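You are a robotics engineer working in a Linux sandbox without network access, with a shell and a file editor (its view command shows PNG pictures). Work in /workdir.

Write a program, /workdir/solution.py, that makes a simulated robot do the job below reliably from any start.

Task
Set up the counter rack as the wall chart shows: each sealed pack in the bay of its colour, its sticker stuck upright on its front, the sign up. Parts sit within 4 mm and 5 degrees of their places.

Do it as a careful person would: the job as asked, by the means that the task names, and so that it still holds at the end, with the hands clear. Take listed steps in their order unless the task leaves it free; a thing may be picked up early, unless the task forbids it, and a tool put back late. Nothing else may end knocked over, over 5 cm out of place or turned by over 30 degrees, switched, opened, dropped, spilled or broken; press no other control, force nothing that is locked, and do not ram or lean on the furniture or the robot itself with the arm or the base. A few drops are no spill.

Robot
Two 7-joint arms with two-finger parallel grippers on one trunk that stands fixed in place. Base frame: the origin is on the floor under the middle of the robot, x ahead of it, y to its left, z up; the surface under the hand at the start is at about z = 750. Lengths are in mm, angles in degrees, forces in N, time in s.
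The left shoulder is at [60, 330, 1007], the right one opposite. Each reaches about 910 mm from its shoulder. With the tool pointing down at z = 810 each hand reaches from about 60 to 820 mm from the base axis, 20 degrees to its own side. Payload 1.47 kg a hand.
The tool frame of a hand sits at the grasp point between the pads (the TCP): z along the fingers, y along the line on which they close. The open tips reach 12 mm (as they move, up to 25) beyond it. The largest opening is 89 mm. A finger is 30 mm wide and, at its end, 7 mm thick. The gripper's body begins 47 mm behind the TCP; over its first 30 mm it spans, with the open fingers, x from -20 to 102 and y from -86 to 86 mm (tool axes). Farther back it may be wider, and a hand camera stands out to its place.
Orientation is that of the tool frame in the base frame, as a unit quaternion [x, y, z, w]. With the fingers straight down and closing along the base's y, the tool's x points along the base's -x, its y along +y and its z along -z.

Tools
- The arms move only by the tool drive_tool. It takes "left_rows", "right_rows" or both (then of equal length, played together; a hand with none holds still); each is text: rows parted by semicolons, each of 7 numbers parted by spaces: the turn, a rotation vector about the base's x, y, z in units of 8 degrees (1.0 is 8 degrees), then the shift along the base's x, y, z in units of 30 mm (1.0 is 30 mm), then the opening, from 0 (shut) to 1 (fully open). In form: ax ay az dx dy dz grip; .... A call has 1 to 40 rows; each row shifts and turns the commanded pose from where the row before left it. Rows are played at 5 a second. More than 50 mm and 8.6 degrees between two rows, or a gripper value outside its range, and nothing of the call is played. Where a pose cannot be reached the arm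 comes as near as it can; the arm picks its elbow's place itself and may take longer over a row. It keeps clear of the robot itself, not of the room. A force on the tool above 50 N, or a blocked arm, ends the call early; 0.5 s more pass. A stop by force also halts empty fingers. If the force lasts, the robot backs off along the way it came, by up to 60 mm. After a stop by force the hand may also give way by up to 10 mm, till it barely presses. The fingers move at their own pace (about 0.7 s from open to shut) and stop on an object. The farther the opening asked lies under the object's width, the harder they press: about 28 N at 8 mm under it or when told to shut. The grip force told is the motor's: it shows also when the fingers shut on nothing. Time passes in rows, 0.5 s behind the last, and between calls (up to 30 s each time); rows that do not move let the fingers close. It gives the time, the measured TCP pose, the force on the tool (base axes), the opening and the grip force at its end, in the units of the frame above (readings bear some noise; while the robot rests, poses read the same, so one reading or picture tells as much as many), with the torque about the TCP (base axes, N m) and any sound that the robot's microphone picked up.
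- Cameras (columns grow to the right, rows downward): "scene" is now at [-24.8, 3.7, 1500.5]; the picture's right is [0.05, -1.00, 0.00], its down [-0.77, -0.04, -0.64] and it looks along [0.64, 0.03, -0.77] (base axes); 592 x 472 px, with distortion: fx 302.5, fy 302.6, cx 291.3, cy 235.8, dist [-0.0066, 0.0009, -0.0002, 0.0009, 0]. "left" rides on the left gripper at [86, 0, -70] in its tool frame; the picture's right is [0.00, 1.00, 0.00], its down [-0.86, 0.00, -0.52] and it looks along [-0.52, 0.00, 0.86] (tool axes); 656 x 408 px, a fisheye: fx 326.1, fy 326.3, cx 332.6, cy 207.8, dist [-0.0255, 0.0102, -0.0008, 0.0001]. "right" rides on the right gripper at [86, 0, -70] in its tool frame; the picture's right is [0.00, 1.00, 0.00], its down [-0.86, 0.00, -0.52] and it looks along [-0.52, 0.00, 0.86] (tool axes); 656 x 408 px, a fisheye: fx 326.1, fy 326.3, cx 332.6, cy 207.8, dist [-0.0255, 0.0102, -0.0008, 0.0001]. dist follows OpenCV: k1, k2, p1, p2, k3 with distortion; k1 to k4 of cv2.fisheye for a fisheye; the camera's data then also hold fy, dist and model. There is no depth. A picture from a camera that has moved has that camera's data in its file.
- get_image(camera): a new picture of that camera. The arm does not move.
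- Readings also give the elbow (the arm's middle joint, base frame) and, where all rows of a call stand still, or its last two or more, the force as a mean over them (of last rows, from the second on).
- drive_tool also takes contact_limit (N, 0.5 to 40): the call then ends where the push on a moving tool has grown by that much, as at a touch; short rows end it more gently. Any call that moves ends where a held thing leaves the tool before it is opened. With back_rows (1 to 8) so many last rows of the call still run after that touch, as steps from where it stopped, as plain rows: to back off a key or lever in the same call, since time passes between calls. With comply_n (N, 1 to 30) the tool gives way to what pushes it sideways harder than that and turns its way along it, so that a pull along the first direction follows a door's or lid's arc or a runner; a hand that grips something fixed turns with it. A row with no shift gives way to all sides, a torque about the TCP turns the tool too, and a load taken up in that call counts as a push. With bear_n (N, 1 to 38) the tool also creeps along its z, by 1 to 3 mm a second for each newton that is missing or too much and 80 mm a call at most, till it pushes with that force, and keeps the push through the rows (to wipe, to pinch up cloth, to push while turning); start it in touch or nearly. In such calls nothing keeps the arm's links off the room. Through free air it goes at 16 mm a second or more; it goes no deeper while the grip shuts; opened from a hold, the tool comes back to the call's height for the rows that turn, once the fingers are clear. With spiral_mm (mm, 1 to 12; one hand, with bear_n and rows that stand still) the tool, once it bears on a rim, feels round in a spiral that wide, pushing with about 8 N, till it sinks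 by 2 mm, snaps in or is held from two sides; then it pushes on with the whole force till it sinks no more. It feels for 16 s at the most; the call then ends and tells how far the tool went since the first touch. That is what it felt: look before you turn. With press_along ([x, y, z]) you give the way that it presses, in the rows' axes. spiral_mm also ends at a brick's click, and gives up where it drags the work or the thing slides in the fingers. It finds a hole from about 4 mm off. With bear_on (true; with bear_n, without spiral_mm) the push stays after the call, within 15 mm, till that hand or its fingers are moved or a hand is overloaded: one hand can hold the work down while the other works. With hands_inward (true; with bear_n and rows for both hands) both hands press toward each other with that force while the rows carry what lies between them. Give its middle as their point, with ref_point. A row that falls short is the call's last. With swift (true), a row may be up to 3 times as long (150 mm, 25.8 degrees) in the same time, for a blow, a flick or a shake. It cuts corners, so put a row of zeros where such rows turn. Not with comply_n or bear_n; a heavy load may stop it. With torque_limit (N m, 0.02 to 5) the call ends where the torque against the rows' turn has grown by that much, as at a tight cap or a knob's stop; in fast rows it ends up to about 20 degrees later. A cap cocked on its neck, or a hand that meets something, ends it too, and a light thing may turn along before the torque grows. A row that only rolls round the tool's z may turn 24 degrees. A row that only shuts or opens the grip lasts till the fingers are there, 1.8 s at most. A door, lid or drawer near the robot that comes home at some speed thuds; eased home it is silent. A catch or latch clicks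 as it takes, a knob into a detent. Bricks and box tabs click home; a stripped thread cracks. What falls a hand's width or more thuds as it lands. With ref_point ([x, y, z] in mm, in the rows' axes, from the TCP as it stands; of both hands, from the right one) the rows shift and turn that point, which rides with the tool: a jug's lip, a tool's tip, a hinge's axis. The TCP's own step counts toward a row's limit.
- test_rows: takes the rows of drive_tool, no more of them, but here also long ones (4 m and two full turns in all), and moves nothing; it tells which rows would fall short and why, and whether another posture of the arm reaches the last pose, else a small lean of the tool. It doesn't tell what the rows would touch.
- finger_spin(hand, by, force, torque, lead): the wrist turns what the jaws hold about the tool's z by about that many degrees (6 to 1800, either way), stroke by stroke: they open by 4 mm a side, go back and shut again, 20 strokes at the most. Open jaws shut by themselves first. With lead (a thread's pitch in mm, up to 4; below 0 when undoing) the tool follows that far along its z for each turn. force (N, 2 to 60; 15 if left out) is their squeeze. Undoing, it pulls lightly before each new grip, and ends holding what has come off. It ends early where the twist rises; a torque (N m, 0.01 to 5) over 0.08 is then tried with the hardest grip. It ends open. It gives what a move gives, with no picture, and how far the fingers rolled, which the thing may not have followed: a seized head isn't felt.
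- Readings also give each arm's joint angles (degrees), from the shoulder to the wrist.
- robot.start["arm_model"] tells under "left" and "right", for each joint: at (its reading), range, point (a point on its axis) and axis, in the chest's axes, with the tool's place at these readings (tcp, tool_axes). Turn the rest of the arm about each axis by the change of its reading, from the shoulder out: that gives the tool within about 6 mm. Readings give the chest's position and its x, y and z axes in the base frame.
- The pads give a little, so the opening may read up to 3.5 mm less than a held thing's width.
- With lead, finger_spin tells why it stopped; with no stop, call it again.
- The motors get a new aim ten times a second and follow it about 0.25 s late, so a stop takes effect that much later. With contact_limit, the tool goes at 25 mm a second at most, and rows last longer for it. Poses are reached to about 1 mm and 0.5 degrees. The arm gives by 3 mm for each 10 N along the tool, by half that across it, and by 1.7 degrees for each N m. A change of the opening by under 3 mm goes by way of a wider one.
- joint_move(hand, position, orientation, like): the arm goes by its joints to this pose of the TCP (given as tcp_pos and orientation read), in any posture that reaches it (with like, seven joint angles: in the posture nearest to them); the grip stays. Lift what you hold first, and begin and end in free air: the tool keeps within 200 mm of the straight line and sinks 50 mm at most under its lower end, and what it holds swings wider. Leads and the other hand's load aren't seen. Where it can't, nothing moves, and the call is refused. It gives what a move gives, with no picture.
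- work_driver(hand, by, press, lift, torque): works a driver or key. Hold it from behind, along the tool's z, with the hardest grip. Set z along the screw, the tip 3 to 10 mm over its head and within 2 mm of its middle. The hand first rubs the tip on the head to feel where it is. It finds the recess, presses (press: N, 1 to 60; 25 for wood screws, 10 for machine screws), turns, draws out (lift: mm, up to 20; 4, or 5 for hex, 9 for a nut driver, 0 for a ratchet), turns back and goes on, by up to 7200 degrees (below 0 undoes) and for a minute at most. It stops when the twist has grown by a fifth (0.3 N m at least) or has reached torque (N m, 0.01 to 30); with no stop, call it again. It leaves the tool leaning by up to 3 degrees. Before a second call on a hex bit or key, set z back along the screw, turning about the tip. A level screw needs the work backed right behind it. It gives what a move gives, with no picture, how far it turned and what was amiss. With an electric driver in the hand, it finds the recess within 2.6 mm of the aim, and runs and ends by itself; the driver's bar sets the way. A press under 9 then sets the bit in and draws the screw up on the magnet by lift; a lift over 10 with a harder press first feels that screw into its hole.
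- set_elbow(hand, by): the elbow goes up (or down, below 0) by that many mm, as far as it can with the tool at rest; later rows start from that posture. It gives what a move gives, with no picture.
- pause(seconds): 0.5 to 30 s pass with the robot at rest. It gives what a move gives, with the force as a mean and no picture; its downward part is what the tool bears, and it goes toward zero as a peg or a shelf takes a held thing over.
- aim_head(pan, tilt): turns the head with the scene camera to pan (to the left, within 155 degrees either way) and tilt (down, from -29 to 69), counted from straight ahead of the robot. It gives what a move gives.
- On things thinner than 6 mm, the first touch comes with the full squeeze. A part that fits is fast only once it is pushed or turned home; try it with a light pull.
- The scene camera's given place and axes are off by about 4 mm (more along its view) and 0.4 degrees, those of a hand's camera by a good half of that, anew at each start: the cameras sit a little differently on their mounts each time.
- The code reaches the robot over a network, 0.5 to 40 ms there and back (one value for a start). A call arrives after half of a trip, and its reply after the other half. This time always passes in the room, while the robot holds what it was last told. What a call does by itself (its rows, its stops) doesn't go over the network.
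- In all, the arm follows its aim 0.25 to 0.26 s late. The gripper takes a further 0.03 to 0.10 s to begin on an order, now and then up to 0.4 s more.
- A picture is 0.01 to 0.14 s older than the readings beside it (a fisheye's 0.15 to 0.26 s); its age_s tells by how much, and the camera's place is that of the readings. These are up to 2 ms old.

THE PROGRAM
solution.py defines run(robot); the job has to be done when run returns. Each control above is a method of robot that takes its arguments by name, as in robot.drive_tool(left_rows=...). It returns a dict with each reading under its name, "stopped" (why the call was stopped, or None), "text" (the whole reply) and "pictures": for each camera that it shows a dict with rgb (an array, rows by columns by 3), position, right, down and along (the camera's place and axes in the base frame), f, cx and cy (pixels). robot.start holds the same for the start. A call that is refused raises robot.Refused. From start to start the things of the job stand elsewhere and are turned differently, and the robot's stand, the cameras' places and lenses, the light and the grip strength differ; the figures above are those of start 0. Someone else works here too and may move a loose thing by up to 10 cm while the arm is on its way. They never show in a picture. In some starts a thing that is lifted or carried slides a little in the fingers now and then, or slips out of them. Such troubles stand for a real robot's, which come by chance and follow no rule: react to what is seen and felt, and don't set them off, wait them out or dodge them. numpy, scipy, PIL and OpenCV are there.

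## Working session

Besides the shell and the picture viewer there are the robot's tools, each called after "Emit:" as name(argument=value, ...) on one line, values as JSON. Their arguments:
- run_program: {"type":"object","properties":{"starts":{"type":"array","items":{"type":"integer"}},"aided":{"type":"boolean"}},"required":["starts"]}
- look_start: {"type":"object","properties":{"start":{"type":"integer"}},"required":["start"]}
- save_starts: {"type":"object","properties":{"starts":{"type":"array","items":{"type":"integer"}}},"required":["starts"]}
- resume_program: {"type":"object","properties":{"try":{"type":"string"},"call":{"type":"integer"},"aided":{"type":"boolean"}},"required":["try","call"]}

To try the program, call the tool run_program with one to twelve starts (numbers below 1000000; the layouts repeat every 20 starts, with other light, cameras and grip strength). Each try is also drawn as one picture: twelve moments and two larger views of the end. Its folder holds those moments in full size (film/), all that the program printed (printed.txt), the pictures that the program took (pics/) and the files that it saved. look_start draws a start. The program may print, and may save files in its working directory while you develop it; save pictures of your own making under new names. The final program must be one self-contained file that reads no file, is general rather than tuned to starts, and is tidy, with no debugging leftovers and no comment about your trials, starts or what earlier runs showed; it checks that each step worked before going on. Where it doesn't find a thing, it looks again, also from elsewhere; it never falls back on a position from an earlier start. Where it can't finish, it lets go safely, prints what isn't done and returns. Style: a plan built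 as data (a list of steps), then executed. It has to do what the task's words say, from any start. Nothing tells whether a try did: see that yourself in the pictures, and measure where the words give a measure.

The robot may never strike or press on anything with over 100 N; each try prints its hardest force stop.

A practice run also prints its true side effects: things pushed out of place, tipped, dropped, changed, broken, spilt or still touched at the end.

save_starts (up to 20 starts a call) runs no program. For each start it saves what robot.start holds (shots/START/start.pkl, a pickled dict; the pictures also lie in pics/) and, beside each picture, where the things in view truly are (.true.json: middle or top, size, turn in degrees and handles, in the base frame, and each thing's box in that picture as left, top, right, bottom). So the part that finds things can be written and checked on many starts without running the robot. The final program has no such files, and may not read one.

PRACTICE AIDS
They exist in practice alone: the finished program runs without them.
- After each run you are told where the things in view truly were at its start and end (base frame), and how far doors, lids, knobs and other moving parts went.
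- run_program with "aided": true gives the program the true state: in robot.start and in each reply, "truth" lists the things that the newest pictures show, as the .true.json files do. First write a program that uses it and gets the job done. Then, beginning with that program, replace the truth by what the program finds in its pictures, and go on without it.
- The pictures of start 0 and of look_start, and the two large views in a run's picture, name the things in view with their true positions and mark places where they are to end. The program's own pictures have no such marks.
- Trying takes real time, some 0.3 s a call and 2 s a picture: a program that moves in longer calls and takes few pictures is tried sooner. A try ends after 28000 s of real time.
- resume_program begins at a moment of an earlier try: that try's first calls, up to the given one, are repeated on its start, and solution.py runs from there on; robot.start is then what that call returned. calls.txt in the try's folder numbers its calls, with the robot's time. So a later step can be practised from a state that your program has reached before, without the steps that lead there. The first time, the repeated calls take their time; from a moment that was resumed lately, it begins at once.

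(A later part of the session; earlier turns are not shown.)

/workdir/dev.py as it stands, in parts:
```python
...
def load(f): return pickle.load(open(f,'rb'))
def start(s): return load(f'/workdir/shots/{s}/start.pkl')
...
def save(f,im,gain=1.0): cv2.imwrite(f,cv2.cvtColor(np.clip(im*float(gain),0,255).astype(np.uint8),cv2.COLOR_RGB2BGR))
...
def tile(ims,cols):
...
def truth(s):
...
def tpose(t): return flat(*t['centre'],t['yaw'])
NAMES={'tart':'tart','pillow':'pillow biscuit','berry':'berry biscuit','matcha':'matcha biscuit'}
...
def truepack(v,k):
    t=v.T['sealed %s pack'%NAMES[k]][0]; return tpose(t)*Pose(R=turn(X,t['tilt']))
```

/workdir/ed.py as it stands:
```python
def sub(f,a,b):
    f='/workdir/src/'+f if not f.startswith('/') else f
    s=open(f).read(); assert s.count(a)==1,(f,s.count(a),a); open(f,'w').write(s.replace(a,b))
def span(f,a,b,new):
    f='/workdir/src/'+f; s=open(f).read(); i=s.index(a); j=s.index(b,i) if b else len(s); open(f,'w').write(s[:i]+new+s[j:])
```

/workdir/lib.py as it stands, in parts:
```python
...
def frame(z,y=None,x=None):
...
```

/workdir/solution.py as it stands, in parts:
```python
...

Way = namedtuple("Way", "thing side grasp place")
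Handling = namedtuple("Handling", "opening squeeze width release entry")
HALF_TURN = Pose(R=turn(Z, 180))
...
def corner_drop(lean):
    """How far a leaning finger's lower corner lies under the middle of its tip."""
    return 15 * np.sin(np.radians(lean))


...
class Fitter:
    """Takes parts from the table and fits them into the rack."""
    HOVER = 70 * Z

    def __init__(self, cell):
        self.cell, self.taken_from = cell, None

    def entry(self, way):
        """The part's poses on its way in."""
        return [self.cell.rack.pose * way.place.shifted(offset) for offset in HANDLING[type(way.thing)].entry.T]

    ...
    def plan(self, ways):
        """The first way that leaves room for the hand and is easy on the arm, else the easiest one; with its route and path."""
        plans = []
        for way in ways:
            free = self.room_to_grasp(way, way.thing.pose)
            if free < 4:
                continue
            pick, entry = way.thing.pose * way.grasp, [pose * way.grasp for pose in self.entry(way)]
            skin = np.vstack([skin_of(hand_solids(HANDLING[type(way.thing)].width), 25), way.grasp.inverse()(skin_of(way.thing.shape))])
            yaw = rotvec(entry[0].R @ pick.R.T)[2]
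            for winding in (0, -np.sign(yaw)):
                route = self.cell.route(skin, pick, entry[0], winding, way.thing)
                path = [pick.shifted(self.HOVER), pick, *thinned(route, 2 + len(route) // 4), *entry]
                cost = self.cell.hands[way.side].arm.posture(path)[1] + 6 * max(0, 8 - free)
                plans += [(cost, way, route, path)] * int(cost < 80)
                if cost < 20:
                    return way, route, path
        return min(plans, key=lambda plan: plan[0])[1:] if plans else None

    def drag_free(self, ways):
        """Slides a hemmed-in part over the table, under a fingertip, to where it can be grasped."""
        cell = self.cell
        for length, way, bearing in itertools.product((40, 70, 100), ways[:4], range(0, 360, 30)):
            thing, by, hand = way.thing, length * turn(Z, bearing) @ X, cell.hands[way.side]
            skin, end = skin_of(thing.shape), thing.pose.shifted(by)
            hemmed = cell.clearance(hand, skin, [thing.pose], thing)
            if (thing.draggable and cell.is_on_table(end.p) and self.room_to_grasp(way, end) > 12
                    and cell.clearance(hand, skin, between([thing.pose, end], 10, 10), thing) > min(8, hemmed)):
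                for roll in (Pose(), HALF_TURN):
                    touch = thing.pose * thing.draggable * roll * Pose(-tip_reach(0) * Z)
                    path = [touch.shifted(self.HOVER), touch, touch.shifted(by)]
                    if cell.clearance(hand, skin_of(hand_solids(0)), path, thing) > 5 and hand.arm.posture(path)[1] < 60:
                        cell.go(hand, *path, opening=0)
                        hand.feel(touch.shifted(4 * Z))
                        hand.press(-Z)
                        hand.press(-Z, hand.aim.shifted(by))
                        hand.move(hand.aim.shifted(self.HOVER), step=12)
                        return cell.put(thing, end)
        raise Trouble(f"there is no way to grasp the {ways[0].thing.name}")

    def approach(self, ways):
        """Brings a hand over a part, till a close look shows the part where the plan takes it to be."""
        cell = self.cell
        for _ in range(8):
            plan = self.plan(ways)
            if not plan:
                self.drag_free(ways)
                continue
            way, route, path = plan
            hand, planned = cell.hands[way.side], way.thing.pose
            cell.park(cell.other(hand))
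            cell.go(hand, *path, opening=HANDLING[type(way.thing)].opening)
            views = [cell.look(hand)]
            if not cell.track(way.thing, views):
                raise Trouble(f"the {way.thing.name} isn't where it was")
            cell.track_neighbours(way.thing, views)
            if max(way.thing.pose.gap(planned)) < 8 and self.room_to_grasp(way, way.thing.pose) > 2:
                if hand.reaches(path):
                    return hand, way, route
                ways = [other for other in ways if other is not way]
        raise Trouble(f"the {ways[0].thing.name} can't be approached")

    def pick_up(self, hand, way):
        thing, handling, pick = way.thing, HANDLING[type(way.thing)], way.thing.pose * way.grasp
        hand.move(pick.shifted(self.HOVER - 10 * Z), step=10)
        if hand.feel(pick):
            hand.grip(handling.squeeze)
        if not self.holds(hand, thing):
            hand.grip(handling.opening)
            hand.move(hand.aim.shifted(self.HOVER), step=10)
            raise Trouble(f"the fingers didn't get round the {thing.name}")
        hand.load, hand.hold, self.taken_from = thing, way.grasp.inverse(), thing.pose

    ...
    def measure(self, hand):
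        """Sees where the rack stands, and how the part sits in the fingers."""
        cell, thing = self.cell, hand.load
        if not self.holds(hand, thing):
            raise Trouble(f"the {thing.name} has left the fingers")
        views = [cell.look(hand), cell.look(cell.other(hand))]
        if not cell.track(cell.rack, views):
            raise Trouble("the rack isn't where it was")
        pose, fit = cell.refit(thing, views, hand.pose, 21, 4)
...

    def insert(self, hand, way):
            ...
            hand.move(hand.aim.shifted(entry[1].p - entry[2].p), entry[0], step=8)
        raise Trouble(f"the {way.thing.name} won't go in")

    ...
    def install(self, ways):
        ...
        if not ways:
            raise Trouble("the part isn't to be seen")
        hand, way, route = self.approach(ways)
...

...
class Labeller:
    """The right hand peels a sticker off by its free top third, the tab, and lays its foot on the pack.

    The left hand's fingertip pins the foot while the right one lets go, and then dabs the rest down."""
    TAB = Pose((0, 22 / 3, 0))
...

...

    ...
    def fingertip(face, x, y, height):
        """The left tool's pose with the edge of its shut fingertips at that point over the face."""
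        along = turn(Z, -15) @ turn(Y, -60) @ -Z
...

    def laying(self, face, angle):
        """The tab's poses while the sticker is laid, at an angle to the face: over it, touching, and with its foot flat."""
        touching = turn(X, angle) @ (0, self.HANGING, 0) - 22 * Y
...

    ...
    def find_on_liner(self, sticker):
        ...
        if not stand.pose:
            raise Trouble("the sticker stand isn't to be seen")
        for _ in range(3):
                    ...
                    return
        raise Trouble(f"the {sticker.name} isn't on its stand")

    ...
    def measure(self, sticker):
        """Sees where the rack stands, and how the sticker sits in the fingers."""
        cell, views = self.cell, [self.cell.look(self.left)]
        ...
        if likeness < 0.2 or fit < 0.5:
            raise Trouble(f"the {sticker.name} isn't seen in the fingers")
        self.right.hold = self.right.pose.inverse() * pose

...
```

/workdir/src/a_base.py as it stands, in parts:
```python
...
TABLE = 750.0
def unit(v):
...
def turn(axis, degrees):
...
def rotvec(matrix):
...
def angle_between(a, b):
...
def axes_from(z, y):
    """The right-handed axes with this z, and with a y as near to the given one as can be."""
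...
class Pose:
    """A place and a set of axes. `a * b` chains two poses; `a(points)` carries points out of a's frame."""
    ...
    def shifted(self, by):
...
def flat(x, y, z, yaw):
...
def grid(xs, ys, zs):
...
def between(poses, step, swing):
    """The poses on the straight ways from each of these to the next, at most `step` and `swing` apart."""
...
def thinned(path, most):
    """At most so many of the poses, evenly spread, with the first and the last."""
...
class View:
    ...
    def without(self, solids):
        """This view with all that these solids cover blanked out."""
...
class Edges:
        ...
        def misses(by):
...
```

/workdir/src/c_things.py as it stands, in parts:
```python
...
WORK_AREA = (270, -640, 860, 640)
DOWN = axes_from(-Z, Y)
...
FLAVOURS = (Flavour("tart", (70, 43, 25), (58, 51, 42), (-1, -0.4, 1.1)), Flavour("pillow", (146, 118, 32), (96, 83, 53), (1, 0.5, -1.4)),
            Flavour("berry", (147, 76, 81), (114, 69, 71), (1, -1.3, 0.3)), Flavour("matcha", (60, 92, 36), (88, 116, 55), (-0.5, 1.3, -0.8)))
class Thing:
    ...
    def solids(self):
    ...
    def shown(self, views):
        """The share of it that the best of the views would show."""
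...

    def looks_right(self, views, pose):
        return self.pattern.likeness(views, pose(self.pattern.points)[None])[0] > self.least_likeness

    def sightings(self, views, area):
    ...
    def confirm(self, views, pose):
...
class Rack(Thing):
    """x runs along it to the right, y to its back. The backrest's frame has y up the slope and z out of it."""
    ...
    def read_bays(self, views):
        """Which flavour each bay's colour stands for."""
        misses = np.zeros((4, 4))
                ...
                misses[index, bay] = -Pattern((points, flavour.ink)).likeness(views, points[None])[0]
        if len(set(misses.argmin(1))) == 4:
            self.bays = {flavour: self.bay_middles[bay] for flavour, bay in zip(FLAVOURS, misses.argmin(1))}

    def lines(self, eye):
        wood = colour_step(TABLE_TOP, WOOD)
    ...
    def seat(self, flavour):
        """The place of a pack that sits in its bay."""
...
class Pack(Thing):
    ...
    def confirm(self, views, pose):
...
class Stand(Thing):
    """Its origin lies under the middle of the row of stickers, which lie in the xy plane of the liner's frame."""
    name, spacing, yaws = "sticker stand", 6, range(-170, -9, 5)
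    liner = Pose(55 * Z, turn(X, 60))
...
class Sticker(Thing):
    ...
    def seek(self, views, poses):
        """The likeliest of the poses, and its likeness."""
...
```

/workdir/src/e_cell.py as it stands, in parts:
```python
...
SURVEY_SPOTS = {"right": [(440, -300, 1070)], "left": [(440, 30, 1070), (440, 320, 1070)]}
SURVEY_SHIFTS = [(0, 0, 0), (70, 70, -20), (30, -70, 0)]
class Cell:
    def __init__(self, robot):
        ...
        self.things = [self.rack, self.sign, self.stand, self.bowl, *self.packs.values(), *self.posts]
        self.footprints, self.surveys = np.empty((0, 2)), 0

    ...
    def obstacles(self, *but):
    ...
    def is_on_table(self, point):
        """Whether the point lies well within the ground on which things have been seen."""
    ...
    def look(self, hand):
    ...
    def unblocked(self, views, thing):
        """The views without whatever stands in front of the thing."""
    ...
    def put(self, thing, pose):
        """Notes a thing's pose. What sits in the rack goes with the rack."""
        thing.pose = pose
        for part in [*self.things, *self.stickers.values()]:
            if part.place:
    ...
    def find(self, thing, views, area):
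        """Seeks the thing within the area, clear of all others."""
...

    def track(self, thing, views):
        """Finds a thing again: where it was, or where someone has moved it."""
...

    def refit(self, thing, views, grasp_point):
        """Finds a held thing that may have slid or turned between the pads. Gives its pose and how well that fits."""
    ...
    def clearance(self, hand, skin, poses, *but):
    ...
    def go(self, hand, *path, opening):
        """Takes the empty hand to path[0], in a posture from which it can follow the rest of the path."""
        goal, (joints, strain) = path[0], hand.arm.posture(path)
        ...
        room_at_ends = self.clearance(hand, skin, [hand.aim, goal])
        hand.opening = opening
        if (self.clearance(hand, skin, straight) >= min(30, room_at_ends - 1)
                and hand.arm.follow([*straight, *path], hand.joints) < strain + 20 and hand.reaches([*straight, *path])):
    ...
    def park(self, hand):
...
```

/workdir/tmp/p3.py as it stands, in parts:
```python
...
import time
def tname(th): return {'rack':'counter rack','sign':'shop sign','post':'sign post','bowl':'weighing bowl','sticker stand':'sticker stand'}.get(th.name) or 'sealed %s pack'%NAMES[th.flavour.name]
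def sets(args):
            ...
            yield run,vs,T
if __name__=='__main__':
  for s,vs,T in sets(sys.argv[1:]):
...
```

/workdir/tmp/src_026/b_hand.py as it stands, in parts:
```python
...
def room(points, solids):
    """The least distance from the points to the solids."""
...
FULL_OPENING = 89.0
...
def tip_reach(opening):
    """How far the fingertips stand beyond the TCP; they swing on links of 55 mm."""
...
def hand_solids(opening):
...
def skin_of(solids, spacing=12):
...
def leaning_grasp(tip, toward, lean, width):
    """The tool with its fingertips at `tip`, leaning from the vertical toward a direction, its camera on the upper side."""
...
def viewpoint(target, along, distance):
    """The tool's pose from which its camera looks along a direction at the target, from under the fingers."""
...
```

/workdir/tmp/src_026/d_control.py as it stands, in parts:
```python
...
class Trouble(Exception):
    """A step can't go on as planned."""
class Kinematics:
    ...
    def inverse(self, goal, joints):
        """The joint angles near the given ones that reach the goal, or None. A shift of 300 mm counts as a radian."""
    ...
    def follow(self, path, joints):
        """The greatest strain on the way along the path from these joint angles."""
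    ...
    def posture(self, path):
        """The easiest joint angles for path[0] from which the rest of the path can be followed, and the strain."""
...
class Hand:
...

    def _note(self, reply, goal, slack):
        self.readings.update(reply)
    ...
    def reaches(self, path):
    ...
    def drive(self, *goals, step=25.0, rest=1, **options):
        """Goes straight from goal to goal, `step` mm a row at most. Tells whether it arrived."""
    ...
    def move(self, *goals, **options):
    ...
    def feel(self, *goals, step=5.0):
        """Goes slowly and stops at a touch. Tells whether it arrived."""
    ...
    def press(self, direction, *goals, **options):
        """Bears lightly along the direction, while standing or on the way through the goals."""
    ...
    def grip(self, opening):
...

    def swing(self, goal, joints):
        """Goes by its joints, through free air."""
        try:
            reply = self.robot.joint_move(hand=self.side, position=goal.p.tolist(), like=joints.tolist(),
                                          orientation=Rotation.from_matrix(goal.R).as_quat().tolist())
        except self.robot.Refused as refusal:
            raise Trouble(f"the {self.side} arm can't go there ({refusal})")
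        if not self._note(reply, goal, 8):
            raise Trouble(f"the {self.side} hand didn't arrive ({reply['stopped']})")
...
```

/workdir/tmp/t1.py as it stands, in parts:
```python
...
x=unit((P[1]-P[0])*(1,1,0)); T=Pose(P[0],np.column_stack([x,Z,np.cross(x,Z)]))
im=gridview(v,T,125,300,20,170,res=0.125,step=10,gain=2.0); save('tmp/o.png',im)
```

```bash
cd /workdir; mkdir -p tmp/src_026b && cp src/*.py tmp/src_026b/; cat > /tmp/e1.py <<'EOF'
from ed import *
# ---- things
sub('c_things.py','''    def looks_right(self, views, pose):
        return self.pattern.likeness(views, pose(self.pattern.points)[None])[0] > self.least_likeness
''','''    def likeness(self, views, pose):
        return self.pattern.likeness(views, pose(self.pattern.points)[None])[0]
''')
# ---- control
span('d_control.py','        try:\n            reply = self.robot.joint_move','        if not self._note(reply, goal, 8)','''        reply = self.robot.joint_move(hand=self.side, position=goal.p.tolist(), like=joints.tolist(),
                                      orientation=Rotation.from_matrix(goal.R).as_quat().tolist())
''')
sub('d_control.py','''    def swing(self, goal, joints):''','''    def back_off(self, distance):
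        self.move(self.aim * Pose(-distance * Z), step=10)

    def swing(self, goal, joints):''')
sub('d_control.py','''    def _note(self, reply, goal, slack):''','''    def skin(self):
        """Points all over the hand and what it holds, in the tool's frame."""
        return np.vstack([skin_of(hand_solids(self.width), 25), self.hold(skin_of(self.load.shape))])

    def _note(self, reply, goal, slack):''')
# ---- cell
sub('e_cell.py','self.footprints, self.surveys = np.empty((0, 2)), 0','self.footprints, self.survey_shifts = np.empty((0, 2)), itertools.cycle(SURVEY_SHIFTS)')
span('e_cell.py','    def track(self, thing, views):','    def refit(','''    def recognise(self, thing, views):
        """Tells whether the thing stands about where it did, and notes just where."""
        views = self.unblocked(views, thing)
        pose, fit = thing.confirm(views, thing.pose)
        if fit > thing.least_fit and fit * thing.likeness(views, pose) > 0.2:
            self.put(thing, pose)
            return True
        return False

    def track(self, thing, views):
        """Finds a thing again: where it was, or where someone has moved it."""
        nearby = np.r_[thing.pose.p[:2] - 130, thing.pose.p[:2] + 130]
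        return self.recognise(thing, views) or self.find(thing, self.unblocked(views, thing), nearby)

    def track_neighbours(self, thing, views):
        for other in self.things:
            if other not in (thing, self.rack) and other.pose and not other.place:
                clear = self.unblocked(views, other)
                if other.shown(clear) > 0.8 and other.likeness(clear, other.pose) < other.least_likeness:
                    self.track(other, views)

    def track_rack(self, views):
        """Notes where just the rack stands, while a part is on its way to it."""
        before = self.rack.pose
        if not self.track(self.rack, views) or max(self.rack.pose.gap(before)) > 12:
            raise Trouble("the rack isn't where it was")

    def survey(self):
        """Looks over the whole table, and again from other spots while something is missing."""
        for _ in SURVEY_SHIFTS:
            shift, views = next(self.survey_shifts), []
            for side, hand in self.hands.items():
                for spot in SURVEY_SPOTS[side]:
                    self.go(hand, Pose(np.add(spot, shift), DOWN), opening=FULL_OPENING)
                    views.append(self.look(hand))
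                self.park(hand)
            if self.find_rack(views) and self.find_loose_things(views):
                return
        if not self.rack.bays:
            raise Trouble("the rack and its bays aren't to be seen")

    def find_rack(self, views):
        rack = self.rack
        if not (rack.pose and self.recognise(rack, views) or self.find(rack, views, WORK_AREA)):
            return False
        rack.bays = rack.bays or rack.read_bays(views)
        return bool(rack.bays) and self.recognise(rack, views)

    def find_loose_things(self, views):
        """Tells whether all were seen. One that wasn't still counts as standing where it last did."""
        loose = [thing for thing in self.things if thing is not self.rack and not thing.place]
        lost = {thing: thing.pose for thing in loose if not (thing.pose and self.recognise(thing, views))}
        for thing in lost:
            thing.pose = None
        found = [self.find(thing, [view.without(self.obstacles()) for view in views], WORK_AREA) for thing in lost]
        for thing, pose in lost.items():
            thing.pose = thing.pose or pose
        self.footprints = np.vstack([self.footprints, skin_of(self.obstacles(self.bowl), 100)[:, :2]])
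        return all(found)

''')
sub('c_things.py','''        if len(set(misses.argmin(1))) == 4:
            self.bays = {flavour: self.bay_middles[bay] for flavour, bay in zip(FLAVOURS, misses.argmin(1))}
''','''        bays = {flavour: self.bay_middles[bay] for flavour, bay in zip(FLAVOURS, misses.argmin(1))}
        return bays if len(set(bays.values())) == 4 else {}
''')
sub('c_things.py','"""Which flavour each bay\'s colour stands for."""','"""The middle of the bay of each flavour\'s colour; nothing where the colours can\'t be told apart."""')
sub('e_cell.py','''        """Takes the empty hand to path[0], in a posture from which it can follow the rest of the path."""''','''        """Takes the hand to path[0], in a posture from which it can follow the rest of the path."""''')
sub('e_cell.py','''        hand.opening = opening
''','''        hand.opening = hand.opening if hand.load else opening
''')
EOF
./py /tmp/e1.py
cat > src/f_parts.py <<'EOF'


# ---------------------------------------------------------------- putting parts into the rack

TOLERANCE = np.array([4.0, 5.0])
HOVER = 70 * Z
HALF_TURN = Pose(R=turn(Z, 180))
SOCKET_ALONG, SOCKET_BACK, SOCKET_FLOOR, SIGN_HEIGHT = 120.0, 45.0, 12.0, 190.0
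NUDGES = [(0, 0, 0), (0, 0, 0), (2, 0, 0), (-2, 0, 0), (0, -2, 0), (0, 2, 0)]

# A way to fit a part: by which hand, with the tool's pose on the part, and with the part's place in the rack.
Way = namedtuple("Way", "thing side grasp place")

# The openings to reach for a part, to squeeze it, while it is held, and to let it go; whether the other hand's camera
# helps; how far short of its place it may stop; and the way in, as offsets from its place in the rack's axes.
Handling = namedtuple("Handling", "opening squeeze width release watched slack entry")
HANDLING = {Pack: Handling(66, 48, 56, 64, False, 4, [Rack.backrest.R @ p for p in ((0, 42, 14), (0, 29, 1.7), (0, -0.5, 1.7))]),
            Post: Handling(32, 0, 14, 30, True, 15, [130 * Z, 45 * Z, -10 * Z]),
            Sign: Handling(42, 0, 23, 45, True, 5, [45 * Z, 26 * Z, -2 * Z])}


def corner_drop(lean):
    """How far a leaning finger's lower corner lies under the middle of its tip."""
    return 15 * np.sin(np.radians(lean))


def pack_ways(cell):
    packs = sorted((pack for pack in cell.packs.values() if pack.pose), key=lambda pack: pack.pose.p[0])
    return [Way(pack, side, leaning_grasp((0, -8, corner_drop(lean) - 10.5), Y, lean, 55), cell.rack.seat(pack.flavour))
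            for pack in packs for side in ("left", "right") for lean in (30, 20, 40, 12)]


def post_ways(cell, along):
    sides = ("left", "right") if along < 0 else ("right", "left")
    return [Way(post, side, end * leaning_grasp((50, 0, corner_drop(lean) - 5), X, lean, 14),
                Pose((along, SOCKET_BACK, SOCKET_FLOOR + 85), axes_from(-X, Y) if side == "left" else axes_from(X, -Y)) * end)
            for side in sides for lean in (45, 35) for post in cell.posts for end in (Pose(), HALF_TURN)]


def sign_ways(cell):
    return [Way(cell.sign, side, end * leaning_grasp((0, 0, 26 - depth), toward, lean, 23), Pose((0, SOCKET_BACK, SIGN_HEIGHT)) * end)
            for side, toward in (("right", X), ("left", -X)) for lean, depth in ((45, 28), (50, 22), (35, 30)) for end in (Pose(), HALF_TURN)]


class Fitter:
    """Takes parts from the table and fits them into the rack."""

    def __init__(self, cell):
        self.cell, self.taken_from = cell, None

    def install(self, ways_of, *arguments):
        """Fits one more part, by any of the ways that ways_of(cell, *arguments) gives."""
        cell = self.cell
        ways = [way for way in ways_of(cell, *arguments) if way.thing.pose and not way.thing.place]
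        if not ways:
            raise Trouble("the part isn't to be seen")
        hand, way, route = self.approach(ways)
        self.taken_from = way.thing.pose
        self.grasp(hand, way, 0.85 * HOVER)
        hand.move(*route, self.entry(way)[0] * way.grasp, step=16)
        eyes = [hand, self.watcher(hand, way)] if HANDLING[type(way.thing)].watched else [hand]
        for _ in range(3):
            self.insert(hand, way, eyes)
            self.let_go(hand)
            if self.sits_right(way, eyes):
                way.thing.place = way.place
                return
            self.grasp(hand, way, hand.aim.z * -55)
            self.draw_out(hand, way)
        raise Trouble(f"the {way.thing.name} doesn't come to sit right")

    # planning

    def entry(self, way, nudge=(0, 0, 0)):
        """The part's poses on its way in."""
        return [self.cell.rack.pose * way.place.shifted(offset + nudge) for offset in HANDLING[type(way.thing)].entry]

    def room_to_grasp(self, way, pose):
        skin = skin_of(hand_solids(HANDLING[type(way.thing)].opening), 10)
        descent = [(pose * way.grasp).shifted(share * HOVER) for share in (0, 0.2, 0.5, 1)]
        return self.cell.clearance(self.cell.hands[way.side], skin, descent, way.thing)

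    def routes(self, way, pose):
        """The routes by which the arm can bring the part from a pose, each with its cost and the tool's whole path."""
        free = self.room_to_grasp(way, pose)
        if free < 4:
            return
        pick, entry = pose * way.grasp, [part * way.grasp for part in self.entry(way)]
        skin = np.vstack([skin_of(hand_solids(HANDLING[type(way.thing)].width), 25), way.grasp.inverse()(skin_of(way.thing.shape))])
        for winding in (0, -np.sign(rotvec(entry[0].R @ pick.R.T)[2])):
            route = self.cell.route(skin, pick, entry[0], winding, way.thing)
            path = [pick.shifted(HOVER), pick, *thinned(route, 2 + len(route) // 4), *entry]
            cost = self.cell.hands[way.side].arm.posture(path)[1] + 6 * max(0, 8 - free)
            if cost < 80:
                yield cost, route, path

    def plan(self, ways):
        """The first way that leaves room for the hand and is easy on the arm, else the easiest one; with its route and path."""
        best, least = None, np.inf
        for way in ways:
            for cost, route, path in self.routes(way, way.thing.pose):
                if cost < least:
                    best, least = (way, route, path), cost
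                if least < 20:
                    return best
        return best

    def plan_drag(self, ways):
        """A hand, a hemmed-in part, and the path by which a fingertip slides it to where it can be grasped."""
        cell = self.cell
        lying = [way for way in ways if way.thing.draggable and way.thing.pose.p[2] < TABLE + way.thing.height + 3]
        for length, way, bearing in itertools.product((30, 50, 75, 100), lying, range(0, 360, 30)):
            thing, by, hand = way.thing, length * turn(Z, bearing) @ X, cell.hands[way.side]
            skin, end = skin_of(thing.shape), thing.pose.shifted(by)
            hemmed = min(8, cell.clearance(hand, skin, [thing.pose], thing))
            if (cell.is_on_table(end.p) and cell.clearance(hand, skin, between([thing.pose, end], 10, 10), thing) > hemmed
                    and self.room_to_grasp(way, end) > 12 and any(cost < 50 for cost, *_ in self.routes(way, end))):
                for roll in range(0, 360, 90):
                    touch = thing.pose * thing.draggable * flat(0, 0, -tip_reach(0), roll)
                    path = [touch.shifted(HOVER), touch, touch.shifted(by)]
                    if cell.clearance(hand, skin_of(hand_solids(0)), path, thing) > 5 and hand.arm.posture(path)[1] < 60:
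                        return hand, thing, path
        raise Trouble(f"there is no way to grasp the {ways[0].thing.name}")

    # picking up

    def hover(self, hand, thing, path, opening):
        """Brings the hand to the path's start. Tells whether a close look shows the part where it was taken to be."""
        cell, planned = self.cell, thing.pose
        cell.park(cell.other(hand))
        cell.go(hand, *path, opening=opening)
        views = [cell.look(hand)]
        if not cell.track(thing, views):
            raise Trouble(f"the {thing.name} isn't where it was")
        cell.track_neighbours(thing, views)
        return max(thing.pose.gap(planned)) < 8

    def drag(self, hand, thing, path):
        if not self.hover(hand, thing, path, 0):
            return
        touch, by = thing.pose * thing.draggable * Pose(-tip_reach(0) * Z), path[2].p - path[1].p
        if hand.feel(Pose(touch.p + 4 * Z, hand.aim.R)):
            hand.press(-Z)
        if abs(hand.pose.p[2] - touch.p[2]) < 4:
            hand.press(-Z, hand.aim.shifted(by))
            thing.pose = thing.pose.shifted(by)
        hand.move(hand.aim.shifted(HOVER), step=12)
        if not self.cell.track(thing, [self.cell.look(hand)]):
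            raise Trouble(f"the {thing.name} isn't where it was pushed")

    def approach(self, ways):
        """Brings a hand over a part that it can grasp and carry to its place."""
        for _ in range(8):
            plan = self.plan(ways)
            if not plan:
                self.drag(*self.plan_drag(ways))
                continue
            way, route, path = plan
            hand = self.cell.hands[way.side]
            if self.hover(hand, way.thing, path, HANDLING[type(way.thing)].opening) and self.room_to_grasp(way, way.thing.pose) > 2:
                if hand.reaches(path):
                    return hand, way, route
                ways = [other for other in ways if other is not way] or ways
        raise Trouble(f"the {ways[0].thing.name} can't be approached")

    def grasp(self, hand, way, offset):
        """Comes at the part from that offset, looks once more, and takes hold."""
        thing, handling, pick = way.thing, HANDLING[type(way.thing)], way.thing.pose * way.grasp
        hand.move(pick.shifted(offset), step=10)
        if hand.feel(pick) and self.lies_between_fingers(hand, thing):
            hand.grip(handling.squeeze)
        if not self.holds(hand, thing):
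            hand.grip(handling.opening)
            hand.move(hand.aim.shifted(offset), step=10)
            raise Trouble(f"the fingers didn't get round the {thing.name}")
        hand.load, hand.hold = thing, way.grasp.inverse()

    def lies_between_fingers(self, hand, thing):
        pose, fit = thing.fit(self.cell.unblocked([self.cell.look(hand)], thing), thing.pose, (3, 3, 0, 0, 0, 3))
        return fit > 0.25 and pose.gap(thing.pose)[0] < 7

    @staticmethod
    def holds(hand, thing):
        return abs(hand.width - HANDLING[type(thing)].width + 1) < 3.5

    # fitting

    def watcher(self, holder, way):
        """Turns the free hand's camera on the part, from where it leaves the holding arm room. Gives that hand."""
        hand, entry = self.cell.other(holder), self.entry(way)
        for aside, distance in ((0.3, 280), (0.7, 310), (0.1, 340), (1.2, 360)):
            pose = viewpoint(entry[1].p, self.cell.rack.pose.R @ (aside * hand.outward[1], 1, -0.45 * np.hypot(aside, 1)), distance)
            if hand.arm.posture([pose])[1] < 80:
                self.cell.go(hand, pose, opening=FULL_OPENING)
                if holder.reaches([part * holder.hold.inverse() for part in entry]):
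                    return hand
        raise Trouble(f"the {hand.side} hand finds no place to watch from")

    def measure(self, hand, eyes):
        """Sees where the rack stands, and how the part sits in the fingers."""
        cell, thing = self.cell, hand.load
        if not self.holds(hand, thing):
            raise Trouble(f"the {thing.name} has left the fingers")
        views = [cell.look(eye) for eye in eyes]
        cell.track_rack(views)
        pose, fit = cell.refit(thing, views, hand.pose.p)
        if fit > 0.3:
            thing.pose, hand.hold = pose, hand.pose.inverse() * pose

    def insert(self, hand, way, eyes):
        """Feels the part in, with a look before each leg. Where it catches, it tries again a little to the side."""
        for nudge in NUDGES:
            for leg in (0, 1):
                self.measure(hand, eyes)
                entry = self.entry(way, nudge)
                if not hand.feel(*[part * hand.hold.inverse() for part in entry[leg:leg + 2]], step=4):
                    break
            short = (way.thing.pose.p - (self.cell.rack.pose * way.place).p) @ unit(entry[1].p - entry[2].p)
            if short < HANDLING[type(way.thing)].slack and self.holds(hand, way.thing):
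                return
            self.draw_out(hand, way)
        raise Trouble(f"the {way.thing.name} won't go in")

    def draw_out(self, hand, way):
        first, second, last = self.entry(way)
        out = unit(second.p - last.p)
        hand.move(hand.aim.shifted(out * max(0, (second.p - way.thing.pose.p) @ out)), first * hand.hold.inverse(), step=8)

    def let_go(self, hand):
        thing, hand.load = hand.load, None
        hand.grip(HANDLING[type(thing)].release)
        hand.back_off(55)

    def sits_right(self, way, eyes):
        """Notes how the part sits, and tells whether that is its place."""
        cell, thing = self.cell, way.thing
        for farther in (0, 40, 40):
            if farther:
                eyes[-1].back_off(farther)
            views = [cell.look(eye) for eye in eyes]
            cell.recognise(cell.rack, views)
            thing.pose = place = cell.rack.pose * way.place
            pose, fit = cell.refit(thing, views, place.p)
            if fit > thing.least_fit:
                thing.pose = pose
                return all(pose.gap(place) < TOLERANCE)
        thing.pose = None
        raise Trouble(f"the {thing.name} isn't seen in its place")

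    def put_down(self, hand):
        """Lays the held part back where it was taken from; one that has fallen must be sought anew."""
        cell, thing = self.cell, hand.load
        if not self.holds(hand, thing):
            thing.pose = hand.load = None
            return
        cell.park(cell.other(hand))
        goal = self.taken_from * hand.hold.inverse()
        routes = [cell.route(hand.skin(), hand.aim, goal, winding, thing) for winding in (0, 1, -1)]
        hand.move(*min(routes, key=lambda route: hand.arm.follow(route[::4], hand.joints) + len(route) / 4), step=16)
        hand.feel(goal)
        self.let_go(hand)
        thing.pose = self.taken_from
EOF
cat > src/g_stickers.py <<'EOF'


# ---------------------------------------------------------------- sticking the stickers on

class Labeller:
    """The right hand peels a sticker off by its free top third, the tab, and lays its foot on the pack.

    The left hand's fingertip pins the foot while the right one lets go, and then dabs the rest down."""
    TAB, FOOT, HANGING = Pose((0, 22 / 3, 0)), (-6, -15.5), 88 / 3

    def __init__(self, cell):
        self.cell, self.right, self.left, self.taken_from = cell, cell.hands["right"], cell.hands["left"], None
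        along = turn(Z, -20) @ -Y
        self.pinch = Pose((5, 3.2 + corner_drop(20), 0) - tip_reach(0) * along, axes_from(along, Z))

    def stick(self, sticker):
        cell, right, left = self.cell, self.right, self.left
        face = self.face(sticker)
        paths = {angle: [tab * self.pinch for tab in self.laying(face, angle)] for angle in range(40, 61, 5)}
        angle = min(paths, key=lambda angle: right.arm.posture(paths[angle])[1] + 2 * angle)
        waiting = self.fingertip(face, *self.FOOT, 12) * Pose(-110 * Z)
        cell.go(left, waiting, waiting * Pose(120 * Z), opening=0)
        self.fetch(sticker, paths[angle])
        right.move(*cell.route(right.skin(), right.aim, paths[angle][0], 0), paths[angle][0], step=16)
        self.measure(sticker)
        self.lay(self.face(sticker), angle)
        left.move(waiting)
        self.check(sticker)

    # poses

    def face(self, sticker):
        """The sticker's place on its pack."""
        pack = self.cell.packs[sticker.flavour]
        return self.cell.rack.pose * pack.place * Pose(13 * Z)

    def laying(self, face, angle):
        """The tab's poses while the sticker is laid, at an angle to the face: over it, touching, and with its foot flat."""
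        touching = turn(X, angle) @ (0, self.HANGING, 0) - 22 * Y
        return [face * Pose(point, turn(X, angle)) for point in (touching + 12 * Z, touching, (0, 5.6, 7))]

    @staticmethod
    def fingertip(face, x, y, height):
        """The left tool's pose with the edge of its shut fingertips at that point over the face."""
        along = turn(Z, -15) @ turn(Y, -60) @ -Z
        axes = axes_from(along, np.cross(along, Z))
        return face * Pose((x, y, height) - axes @ (-15, 0, tip_reach(0)), axes)

    # fetching

    def fetch(self, sticker, onward):
        """Gets the sticker into the right hand, in a posture from which that can follow the onward path."""
        if self.find_on_liner(sticker):
            self.peel(sticker, onward)
        elif self.right.load is sticker:
            sticker.on_liner = False
            self.cell.go(self.right, onward[0].shifted(HOVER), *onward, opening=0)
        else:
            raise Trouble(f"the {sticker.name} isn't on its stand")

    def find_on_liner(self, sticker):
        cell, stand, hand = self.cell, self.cell.stand, self.right
        if not stand.pose:
            raise Trouble("the sticker stand isn't to be seen")
        sticker.on_liner = True
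        for along in ((0, 1, -1.1), (0.2, 1, -0.9), (-0.2, 1, -1.3)):
            before = stand.pose
            cell.go(hand, viewpoint((before * stand.liner).p, before.R @ along, 220), opening=40)
            views = [cell.look(hand).without(sticker.solids() if hand.load else [])]
            if cell.track(stand, views) and stand.pose.gap(before)[0] < 40:
                row = [stand.pose * stand.liner * Pose((x, y, 0)) for x in range(-90, 91, 2) for y in (-3, 0, 3)]
                pose, likeness = sticker.seek(views, row)
                pose, fit = sticker.fit(views, pose, (4, 2, 2, 0, 0, 0))
                if likeness > 0.3 and fit > 0.5:
                    sticker.pose, hand.load = pose, None
                    return True
        return False

    def peel(self, sticker, onward):
        cell, hand = self.cell, self.right
        pinch = sticker.pose * self.TAB * Pose(0.7 * Z, turn(X, 30)) * self.pinch
        peeled = pinch.shifted(sticker.pose.R @ (0, -3, 20))
        cell.go(hand, pinch * Pose(-45 * Z), pinch, pinch.shifted(100 * Z), *onward, opening=20)
        pose, fit = sticker.fit(cell.unblocked([cell.look(hand)], cell.stand), sticker.pose, (2, 2, 2, 0, 0, 0))
        if fit > 0.4 and pose.gap(sticker.pose)[0] < 4 and hand.feel(pinch, step=6):
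            hand.grip(0)
        if hand.width > 2.5:
            hand.grip(20)
            raise Trouble(f"the fingers didn't get round the {sticker.name}")
        sticker.on_liner, self.taken_from = False, [peeled, pinch]
        hand.load, hand.hold = sticker, (self.TAB * Pose(1.2 * Y) * self.pinch).inverse()
        hand.move(peeled, step=3)

    def put_back(self):
        """Lays the held sticker back on its liner."""
        hand = self.right
        self.cell.go(hand, self.taken_from[0].shifted(HOVER), *self.taken_from, opening=0)
        hand.feel(*self.taken_from)
        hand.load = None
        hand.grip(20)

    # sticking

    def measure(self, sticker):
        """Sees where the rack stands, and how the sticker sits in the fingers."""
        views = [self.cell.look(self.left)]
        self.cell.track_rack(views)
        pose = self.spot(sticker, views, sticker.pose)
        if not pose:
            raise Trouble(f"the {sticker.name} isn't seen in the fingers")
        self.right.hold = self.right.pose.inverse() * pose

    def spot(self, sticker, views, near):
        """The sticker's pose in the plane of a pose near it, or None. If need be, the left hand looks again."""
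        slides = [near * flat(x, y, 0, angle) for x, y, angle in grid(range(-12, 13, 2), range(-12, 13, 2), range(-24, 25, 4))]
        for again in (False, True):
            if again:
                self.left.move(self.left.aim.shifted(25 * near.z))
                views = [self.cell.look(self.left)]
            pose, likeness = sticker.seek(views, slides)
            pose, fit = sticker.fit(views, pose, (4, 4, 0, 0, 0, 4), reaches=(6, 4, 3, 2))
            if likeness > 0.2 and fit > 0.5:
                return pose
        return None

    def lay(self, face, angle):
        right, left = self.right, self.left
        right.move(*[tab * (right.hold * self.TAB).inverse() for tab in self.laying(face, angle)], step=3)
        left.move(self.fingertip(face, *self.FOOT, 12) * Pose(-20 * Z))
        left.move(self.fingertip(face, *self.FOOT, 12), self.fingertip(face, *self.FOOT, 3), step=4)
        left.press(-face.z, bear_on=True)
        right.load = None
        right.grip(8)
        right.move(right.aim.shifted(6 * face.y + face.z), right.aim.shifted(22 * face.y + face.z), step=2.5)
        right.back_off(60)
        left.aim = left.pose
        for y in (0, 15):
            left.move(left.aim.shifted(4 * face.z), self.fingertip(face, -2, y, 4), step=5)
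            left.press(-face.z)
        left.move(left.aim.shifted(12 * face.z))

    def check(self, sticker):
        """A sticker that is stuck can't be set again, so one that sits off its place is only told."""
        views = [self.cell.look(self.left)]
        self.cell.recognise(self.cell.rack, views)
        pose = self.spot(sticker, views, self.face(sticker))
        if not pose:
            raise Trouble(f"the {sticker.name} isn't seen on its pack")
        gap = pose.gap(self.face(sticker))
        if any(gap > TOLERANCE):
            print(f"The {sticker.name} sits {gap[0]:.0f} mm and {gap[1]:.0f} degrees off its place.")
EOF
cat > src/z_run.py <<'EOF'


# ---------------------------------------------------------------- the job

Step = namedtuple("Step", "title action arguments")
TRIES = 5


class Job:
    def __init__(self, robot):
        self.troubles = (Trouble, robot.Refused)
        self.cell = Cell(robot)
        self.fitter, self.labeller = Fitter(self.cell), Labeller(self.cell)

    def plan(self):
        """The chart's steps in its order. Of the packs, whichever can be grasped comes next."""
        install, stick = self.fitter.install, self.labeller.stick
        return [Step("find the rack and the parts", self.cell.survey, ()),
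                *[Step(f"seat the {nth} pack", install, (pack_ways,)) for nth in ("first", "second", "third", "last")],
                *[Step(f"stick on the {sticker.name}", stick, (sticker,)) for sticker in self.cell.stickers.values()],
                Step("stand the left post", install, (post_ways, -SOCKET_ALONG)),
                Step("stand the right post", install, (post_ways, SOCKET_ALONG)),
                Step("put up the sign", install, (sign_ways,))]

    def clear_hands(self):
        """Lays down a held part and takes both hands out of the way."""
        for hand in self.cell.hands.values():
            hand.aim = hand.pose
            if type(hand.load) not in HANDLING and hand.pose.p[2] < TABLE + 200:
                hand.drive(hand.aim * Pose(-40 * Z), step=8)
        for hand in self.cell.hands.values():
            if type(hand.load) in HANDLING:
                self.fitter.put_down(hand)
        for hand in self.cell.hands.values():
            self.cell.park(hand)

    def let_go_of_all(self):
        if type(self.labeller.right.load) is Sticker:
            self.labeller.put_back()
        self.clear_hands()

    def carry_out(self, step, afresh=True):
        """Tells whether the step got done. With `afresh`, each new try begins with clear hands and a new survey."""
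        for attempt in range(TRIES):
            try:
                if attempt and afresh:
                    self.clear_hands()
                    self.cell.survey()
                step.action(*step.arguments)
                return True
            except self.troubles as trouble:
                print(f"{step.title}: {trouble}")
        return False


def run(robot):
    job = Job(robot)
    steps = job.plan()
    while steps and job.carry_out(steps[0]):
        steps.pop(0)
    last = Step("take the hands clear", job.let_go_of_all, ())
    if not job.carry_out(last, afresh=False):
        steps.append(last)
    for step in steps:
        print(f"Not done: {step.title}")
EOF
cat > /tmp/e2.py <<'EOF'
from ed import *
sub('e_cell.py','for part in [*self.things, *self.stickers.values()]:','for part in self.things:')
EOF
./py /tmp/e2.py
cat > tmp/plan.py <<'EOF'
exec(open('dev.py').read()); exec(open('src/z_run.py').read())
import time
class Fake:
    Refused=KeyError
    def __init__(s,st): s.start=st
def layout(s):
    T=truth(s)
    if s<10: T.update(survey(20+s)[1])
    job=Job(Fake(start(s))); cell=job.cell
    cell.rack.pose=tpose(T['counter rack'][0]).shifted(-46*Z); cell.rack.bays=dict(zip(FLAVOURS,Rack.bay_middles))
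    for f,p in cell.packs.items(): p.pose=tpose(T['sealed %s pack'%NAMES[f.name]][0])
    cell.sign.pose=tpose(T['shop sign'][0])
    if 'weighing bowl' in T: cell.bowl.pose=tpose(T['weighing bowl'][0]); cell.bowl.pose.p[2]=TABLE
    if 'sticker stand' in T: cell.stand.pose=tpose(T['sticker stand'][0]); cell.stand.pose.p[2]=TABLE
    for p,t in zip(cell.posts,T['sign post']): p.pose=flat(*t['centre'],t['yaw']+45)
    cell.footprints=skin_of(cell.obstacles(cell.bowl),100)[:,:2]
    return job
if __name__=='__main__':
  for s in map(int,sys.argv[1:]):
    job=layout(s); cell=job.cell; F=job.fitter; out=[]; t0=time.time()
    for step in job.plan():
        if step.action==F.install:
            ways=[w for w in step.arguments[0](cell,*step.arguments[1:]) if w.thing.pose and not w.thing.place]
            pl=F.plan(ways)
            if not pl:
                try:
                    h,th,path=F.plan_drag(ways); by=path[2].p-path[1].p; th.pose=th.pose.shifted(by); out.append('DRAG %s %s'%(th.name[:3],by[:2].round())); pl=F.plan(ways)
                except Trouble as e: pass
            if pl:
                w,route,path=pl; h=cell.hands[w.side]
                out.append('%s:%s n%d c%.0f f%.0f'%(w.thing.name[:3],w.side[0],len(route),h.arm.posture(path)[1],min(99,F.room_to_grasp(w,w.thing.pose))))
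            else: w=ways[0]; out.append(w.thing.name+':NONE')
            w.thing.place=w.place; cell.put(cell.rack,cell.rack.pose)
    print(s,' | '.join(out),'%.0fs'%(time.time()-t0),'' if cell.bowl.pose else 'nobowl',flush=True)
EOF
export OMP_NUM_THREADS=1; (./py tmp/plan.py 0 1 2 3 4 5 6 7 8 9 > /tmp/pa.txt 2>&1 &  ./py tmp/plan.py 10 11 12 13 14 15 16 17 18 19 > /tmp/pb.txt 2>&1; wait); cat /tmp/pa.txt /tmp/pb.txt
```

```text
0 ber:l n37 c3 f28 | pil:l n41 c2 f5 | tar:l n41 c4 f12 | DRAG mat [-43.  25.] | mat:l n37 c2 f17 | pos:l n29 c2 f7 | DRAG pos [-15.  26.] | pos:r n25 c2 f9 | sig:r n29 c1 f49 9s 
1 pil:l n37 c3 f28 | ber:l n29 c3 f22 | tar:l n37 c5 f18 | DRAG mat [-30.   0.] | mat:l n37 c1 f10 | pos:l n25 c1 f9 | DRAG pos [-26.  15.] | pos:r n25 c1 f16 | sig:r n29 c1 f33 8s 
2 ber:l n29 c16 f17 | pil:l n37 c4 f8 | tar:l n17 c7 f9 | DRAG mat [-43.  25.] | mat:l n37 c3 f12 | pos:l n29 c1 f6 | DRAG pos [-26.  15.] | pos:r n25 c1 f13 | sig:r n25 c1 f75 15s 
3 ber:l n29 c2 f36 | pil:l n21 c20 f65 | tar:l n37 c5 f7 | DRAG mat [-43.  25.] | mat:l n37 c1 f12 | pos:l n29 c5 f37 | pos:r n25 c1 f27 | sig:r n29 c1 f17 11s 
4 pil:l n41 c2 f14 | mat:l n29 c1 f8 | DRAG ber [-15. -26.] | ber:l n37 c1 f16 | tar:l n37 c3 f80 | pos:l n25 c1 f38 | pos:l n25 c15 f7 | sig:r n29 c5 f7 13s nobowl
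5 ber:l n41 c1 f16 | pil:l n17 c1 f51 | tar:l n41 c3 f19 | DRAG mat [-26. -15.] | mat:r n29 c3 f13 | pos:l n25 c2 f40 | pos:r n25 c1 f16 | sig:r n25 c1 f47 8s 
6 ber:l n41 c2 f17 | pil:l n41 c2 f26 | tar:l n41 c2 f6 | matcha pack:NONE | pos:l n25 c8 f31 | pos:r n25 c10 f5 | sig:r n29 c1 f44 174s nobowl
7 ber:l n41 c1 f12 | pil:l n33 c4 f42 | tar:l n37 c2 f31 | mat:r n29 c40 f7 | pos:l n25 c2 f26 | pos:r n25 c2 f22 | sig:r n29 c1 f49 12s nobowl
8 ber:l n37 c2 f18 | pil:l n37 c2 f12 | tar:l n37 c2 f14 | mat:r n29 c39 f9 | pos:l n25 c2 f19 | pos:r n29 c2 f30 | sig:r n29 c1 f50 10s 
9 ber:l n37 c1 f15 | DRAG pil [-26.  15.] | pil:l n37 c1 f17 | DRAG tar [-15.  26.] | tar:l n37 c2 f17 | DRAG mat [-43.  25.] | mat:l n37 c3 f14 | pos:l n29 c2 f12 | pos:r n25 c2 f45 | sig:r n29 c1 f25 11s 
10 ber:l n37 c2 f10 | pil:l n45 c2 f20 | DRAG tar [ 0. 30.] | tar:l n21 c8 f21 | DRAG mat [-43.  25.] | mat:l n37 c4 f17 | pos:l n29 c1 f9 | pos:r n25 c7 f13 | sig:r n29 c1 f99 12s 
11 pil:l n17 c18 f34 | ber:l n29 c17 f17 | DRAG tar [-15.  26.] | tar:l n41 c8 f18 | DRAG mat [-43.  25.] | mat:l n41 c1 f12 | pos:l n25 c1 f14 | pos:r n25 c10 f10 | sig:r n25 c1 f44 10s 
12 ber:r n29 c1 f6 | pil:r n25 c3 f42 | tar:l n37 c2 f20 | matcha pack:NONE | pos:l n25 c9 f8 | pos:r n29 c4 f50 | sig:r n25 c4 f99 101s nobowl
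13 ber:l n37 c2 f31 | pil:l n37 c1 f34 | tar:l n37 c2 f11 | DRAG mat [-65.  38.] | mat:l n37 c2 f28 | pos:l n25 c1 f25 | pos:r n25 c2 f10 | sig:r n29 c1 f24 11s 
14 ber:l n29 c3 f24 | pil:l n41 c1 f27 | tar:l n41 c2 f13 | mat:l n41 c3 f27 | pos:l n25 c2 f42 | pos:r n25 c1 f10 | sig:r n25 c8 f70 6s nobowl
15 ber:l n37 c2 f16 | pil:l n25 c16 f37 | tar:l n37 c2 f14 | matcha pack:NONE | pos:l n25 c2 f23 | pos:r n25 c5 f30 | sig:r n29 c1 f99 85s nobowl
16 ber:l n41 c2 f27 | pil:l n41 c2 f20 | tar:l n37 c2 f19 | DRAG mat [-50.   0.] | mat:l n37 c14 f6 | pos:l n25 c1 f23 | pos:r n25 c2 f8 | sig:r n25 c1 f44 17s 
17 ber:l n37 c4 f7 | pil:l n37 c3 f31 | tar:l n37 c2 f28 | DRAG mat [-30.   0.] | mat:l n37 c2 f13 | pos:l n37 c8 f25 | pos:r n25 c2 f21 | sig:r n29 c1 f24 7s 
18 ber:l n37 c2 f24 | pil:l n37 c1 f43 | tar:l n17 c2 f15 | DRAG mat [-65.  38.] | mat:l n37 c38 f33 | pos:l n25 c3 f23 | pos:l n25 c5 f34 | sig:r n25 c14 f63 95s nobowl
19 ber:l n37 c1 f15 | pil:l n33 c2 f42 | tar:l n37 c2 f11 | DRAG mat [-30.   0.] | mat:r n29 c7 f15 | pos:l n25 c2 f14 | pos:r n25 c2 f27 | sig:r n29 c1 f61 9s 
```

```bash
cd /workdir; cat > tmp/lay.py <<'EOF'
import sys; A=sys.argv[1:]; __name__='x'; exec(open('tmp/plan.py').read())
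def draw(cell,label):
    k=0.6; im=np.full((int(560*k),int(900*k),3),230,np.uint8)
    px=lambda p:np.round(np.stack([(560-p[...,1])*k,(880-p[...,0])*k],-1)).astype(np.int32)
    for t in cell.things:
        if not t.pose: continue
        col=t.flavour.ink if isinstance(t,Pack) else (90,90,90)
        for s in t.solids(): cv2.polylines(im,[cv2.convexHull(px(s.skin(15)))],True,tuple(int(c*1.5) for c in col),2 if isinstance(t,Pack) else 1)
    cv2.polylines(im,[cv2.convexHull(px(cell.footprints))],True,(0,0,255),1)
    cv2.putText(im,label,(5,15),0,0.5,(0,0,0),1); return im
ims=[]
for s in map(int,A):
    job=layout(s); cell=job.cell; ims.append(draw(cell,str(s))); F=job.fitter
    p=cell.packs[FLAVOURS[3]]
    for o in cell.packs.values():
        if o is not p: o.place=cell.rack.seat(o.flavour)
    cell.put(cell.rack,cell.rack.pose)
    print(s,p.pose.p,'seal dir',np.degrees(np.arctan2(p.pose.y[1],p.pose.y[0])).round(),'rack',cell.rack.pose.p,np.degrees(np.arctan2(cell.rack.pose.y[1],cell.rack.pose.y[0])).round())
    for w in pack_ways(cell):
        if w.thing is p:
            h=cell.hands[w.side]; pick=p.pose*w.grasp; en=[e*w.grasp for e in F.entry(w)]
            skin=np.vstack([skin_of(hand_solids(56),25),w.grasp.inverse()(skin_of(p.shape))])
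            cs=[]
            for wi in (0,-np.sign(rotvec(en[0].R@pick.R.T)[2])):
                r=cell.route(skin,pick,en[0],wi,p); cs.append(h.arm.posture([pick.shifted(HOVER),pick,*thinned(r,2+len(r)//4),*en])[1])
            print('  ',w.side,'lean %.0f'%angle_between(pick.z,-Z),'free %.0f'%F.room_to_grasp(w,p.pose),'pick %.0f'%h.arm.posture([pick.shifted(HOVER),pick])[1],'entry %.0f'%h.arm.posture(en)[1],np.round(cs))
save('tmp/o.png',tile(ims,2))
EOF
OMP_NUM_THREADS=1 ./py tmp/lay.py 6 12 15 18
```

```text
6 [691. 296. 763.] seal dir -95.0 rack [671. -26. 750.] -3.0
   left lean 30 free 50 pick 0 entry 0 [inf inf]
   left lean 20 free 72 pick 0 entry 0 [inf inf]
   left lean 40 free 24 pick 0 entry 5 [inf inf]
   left lean 12 free 90 pick 0 entry 1 [inf inf]
   right lean 30 free 50 pick inf entry 2 [inf inf]
   right lean 20 free 72 pick inf entry 2 [inf inf]
   right lean 40 free 24 pick inf entry 0 [inf inf]
   right lean 12 free 90 pick inf entry 3 [inf inf]
12 [692. 232. 763.] seal dir -86.0 rack [688. -26. 750.] 0.0
   left lean 30 free -1 pick 0 entry 1 [inf inf]
   left lean 20 free 13 pick 0 entry 0 [inf inf]
   left lean 40 free -13 pick 3 entry inf [inf inf]
   left lean 12 free 28 pick 0 entry 1 [inf inf]
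   right lean 30 free -1 pick inf entry 2 [inf inf]
   right lean 20 free 13 pick inf entry 2 [inf inf]
   right lean 40 free -13 pick inf entry 0 [inf inf]
   right lean 12 free 28 pick inf entry 2 [inf inf]
15 [692. 216. 763.] seal dir -90.0 rack [668. -33. 750.] 2.0
   left lean 30 free -5 pick 0 entry 0 [inf inf]
   left lean 20 free 4 pick 0 entry 0 [inf inf]
   left lean 40 free -11 pick 1 entry 36 [inf inf]
   left lean 12 free 18 pick 0 entry 1 [inf inf]
   right lean 30 free -5 pick inf entry 3 [inf inf]
   right lean 20 free 4 pick inf entry 2 [inf inf]
   right lean 40 free -11 pick inf entry 0 [inf inf]
   right lean 12 free 18 pick inf entry 2 [inf inf]
18 [698. 353. 763.] seal dir -92.0 rack [677.  69. 750.] 0.0
   left lean 30 free 16 pick 0 entry 0 [inf inf]
   left lean 20 free 37 pick 0 entry 1 [inf inf]
   left lean 40 free -1 pick 0 entry 0 [inf inf]
   left lean 12 free 53 pick 0 entry 1 [inf inf]
   right lean 30 free 16 pick inf entry 0 [inf inf]
   right lean 20 free 37 pick inf entry 2 [inf inf]
   right lean 40 free -1 pick inf entry 0 [inf inf]
   right lean 12 free 53 pick inf entry 1 [inf inf]
```

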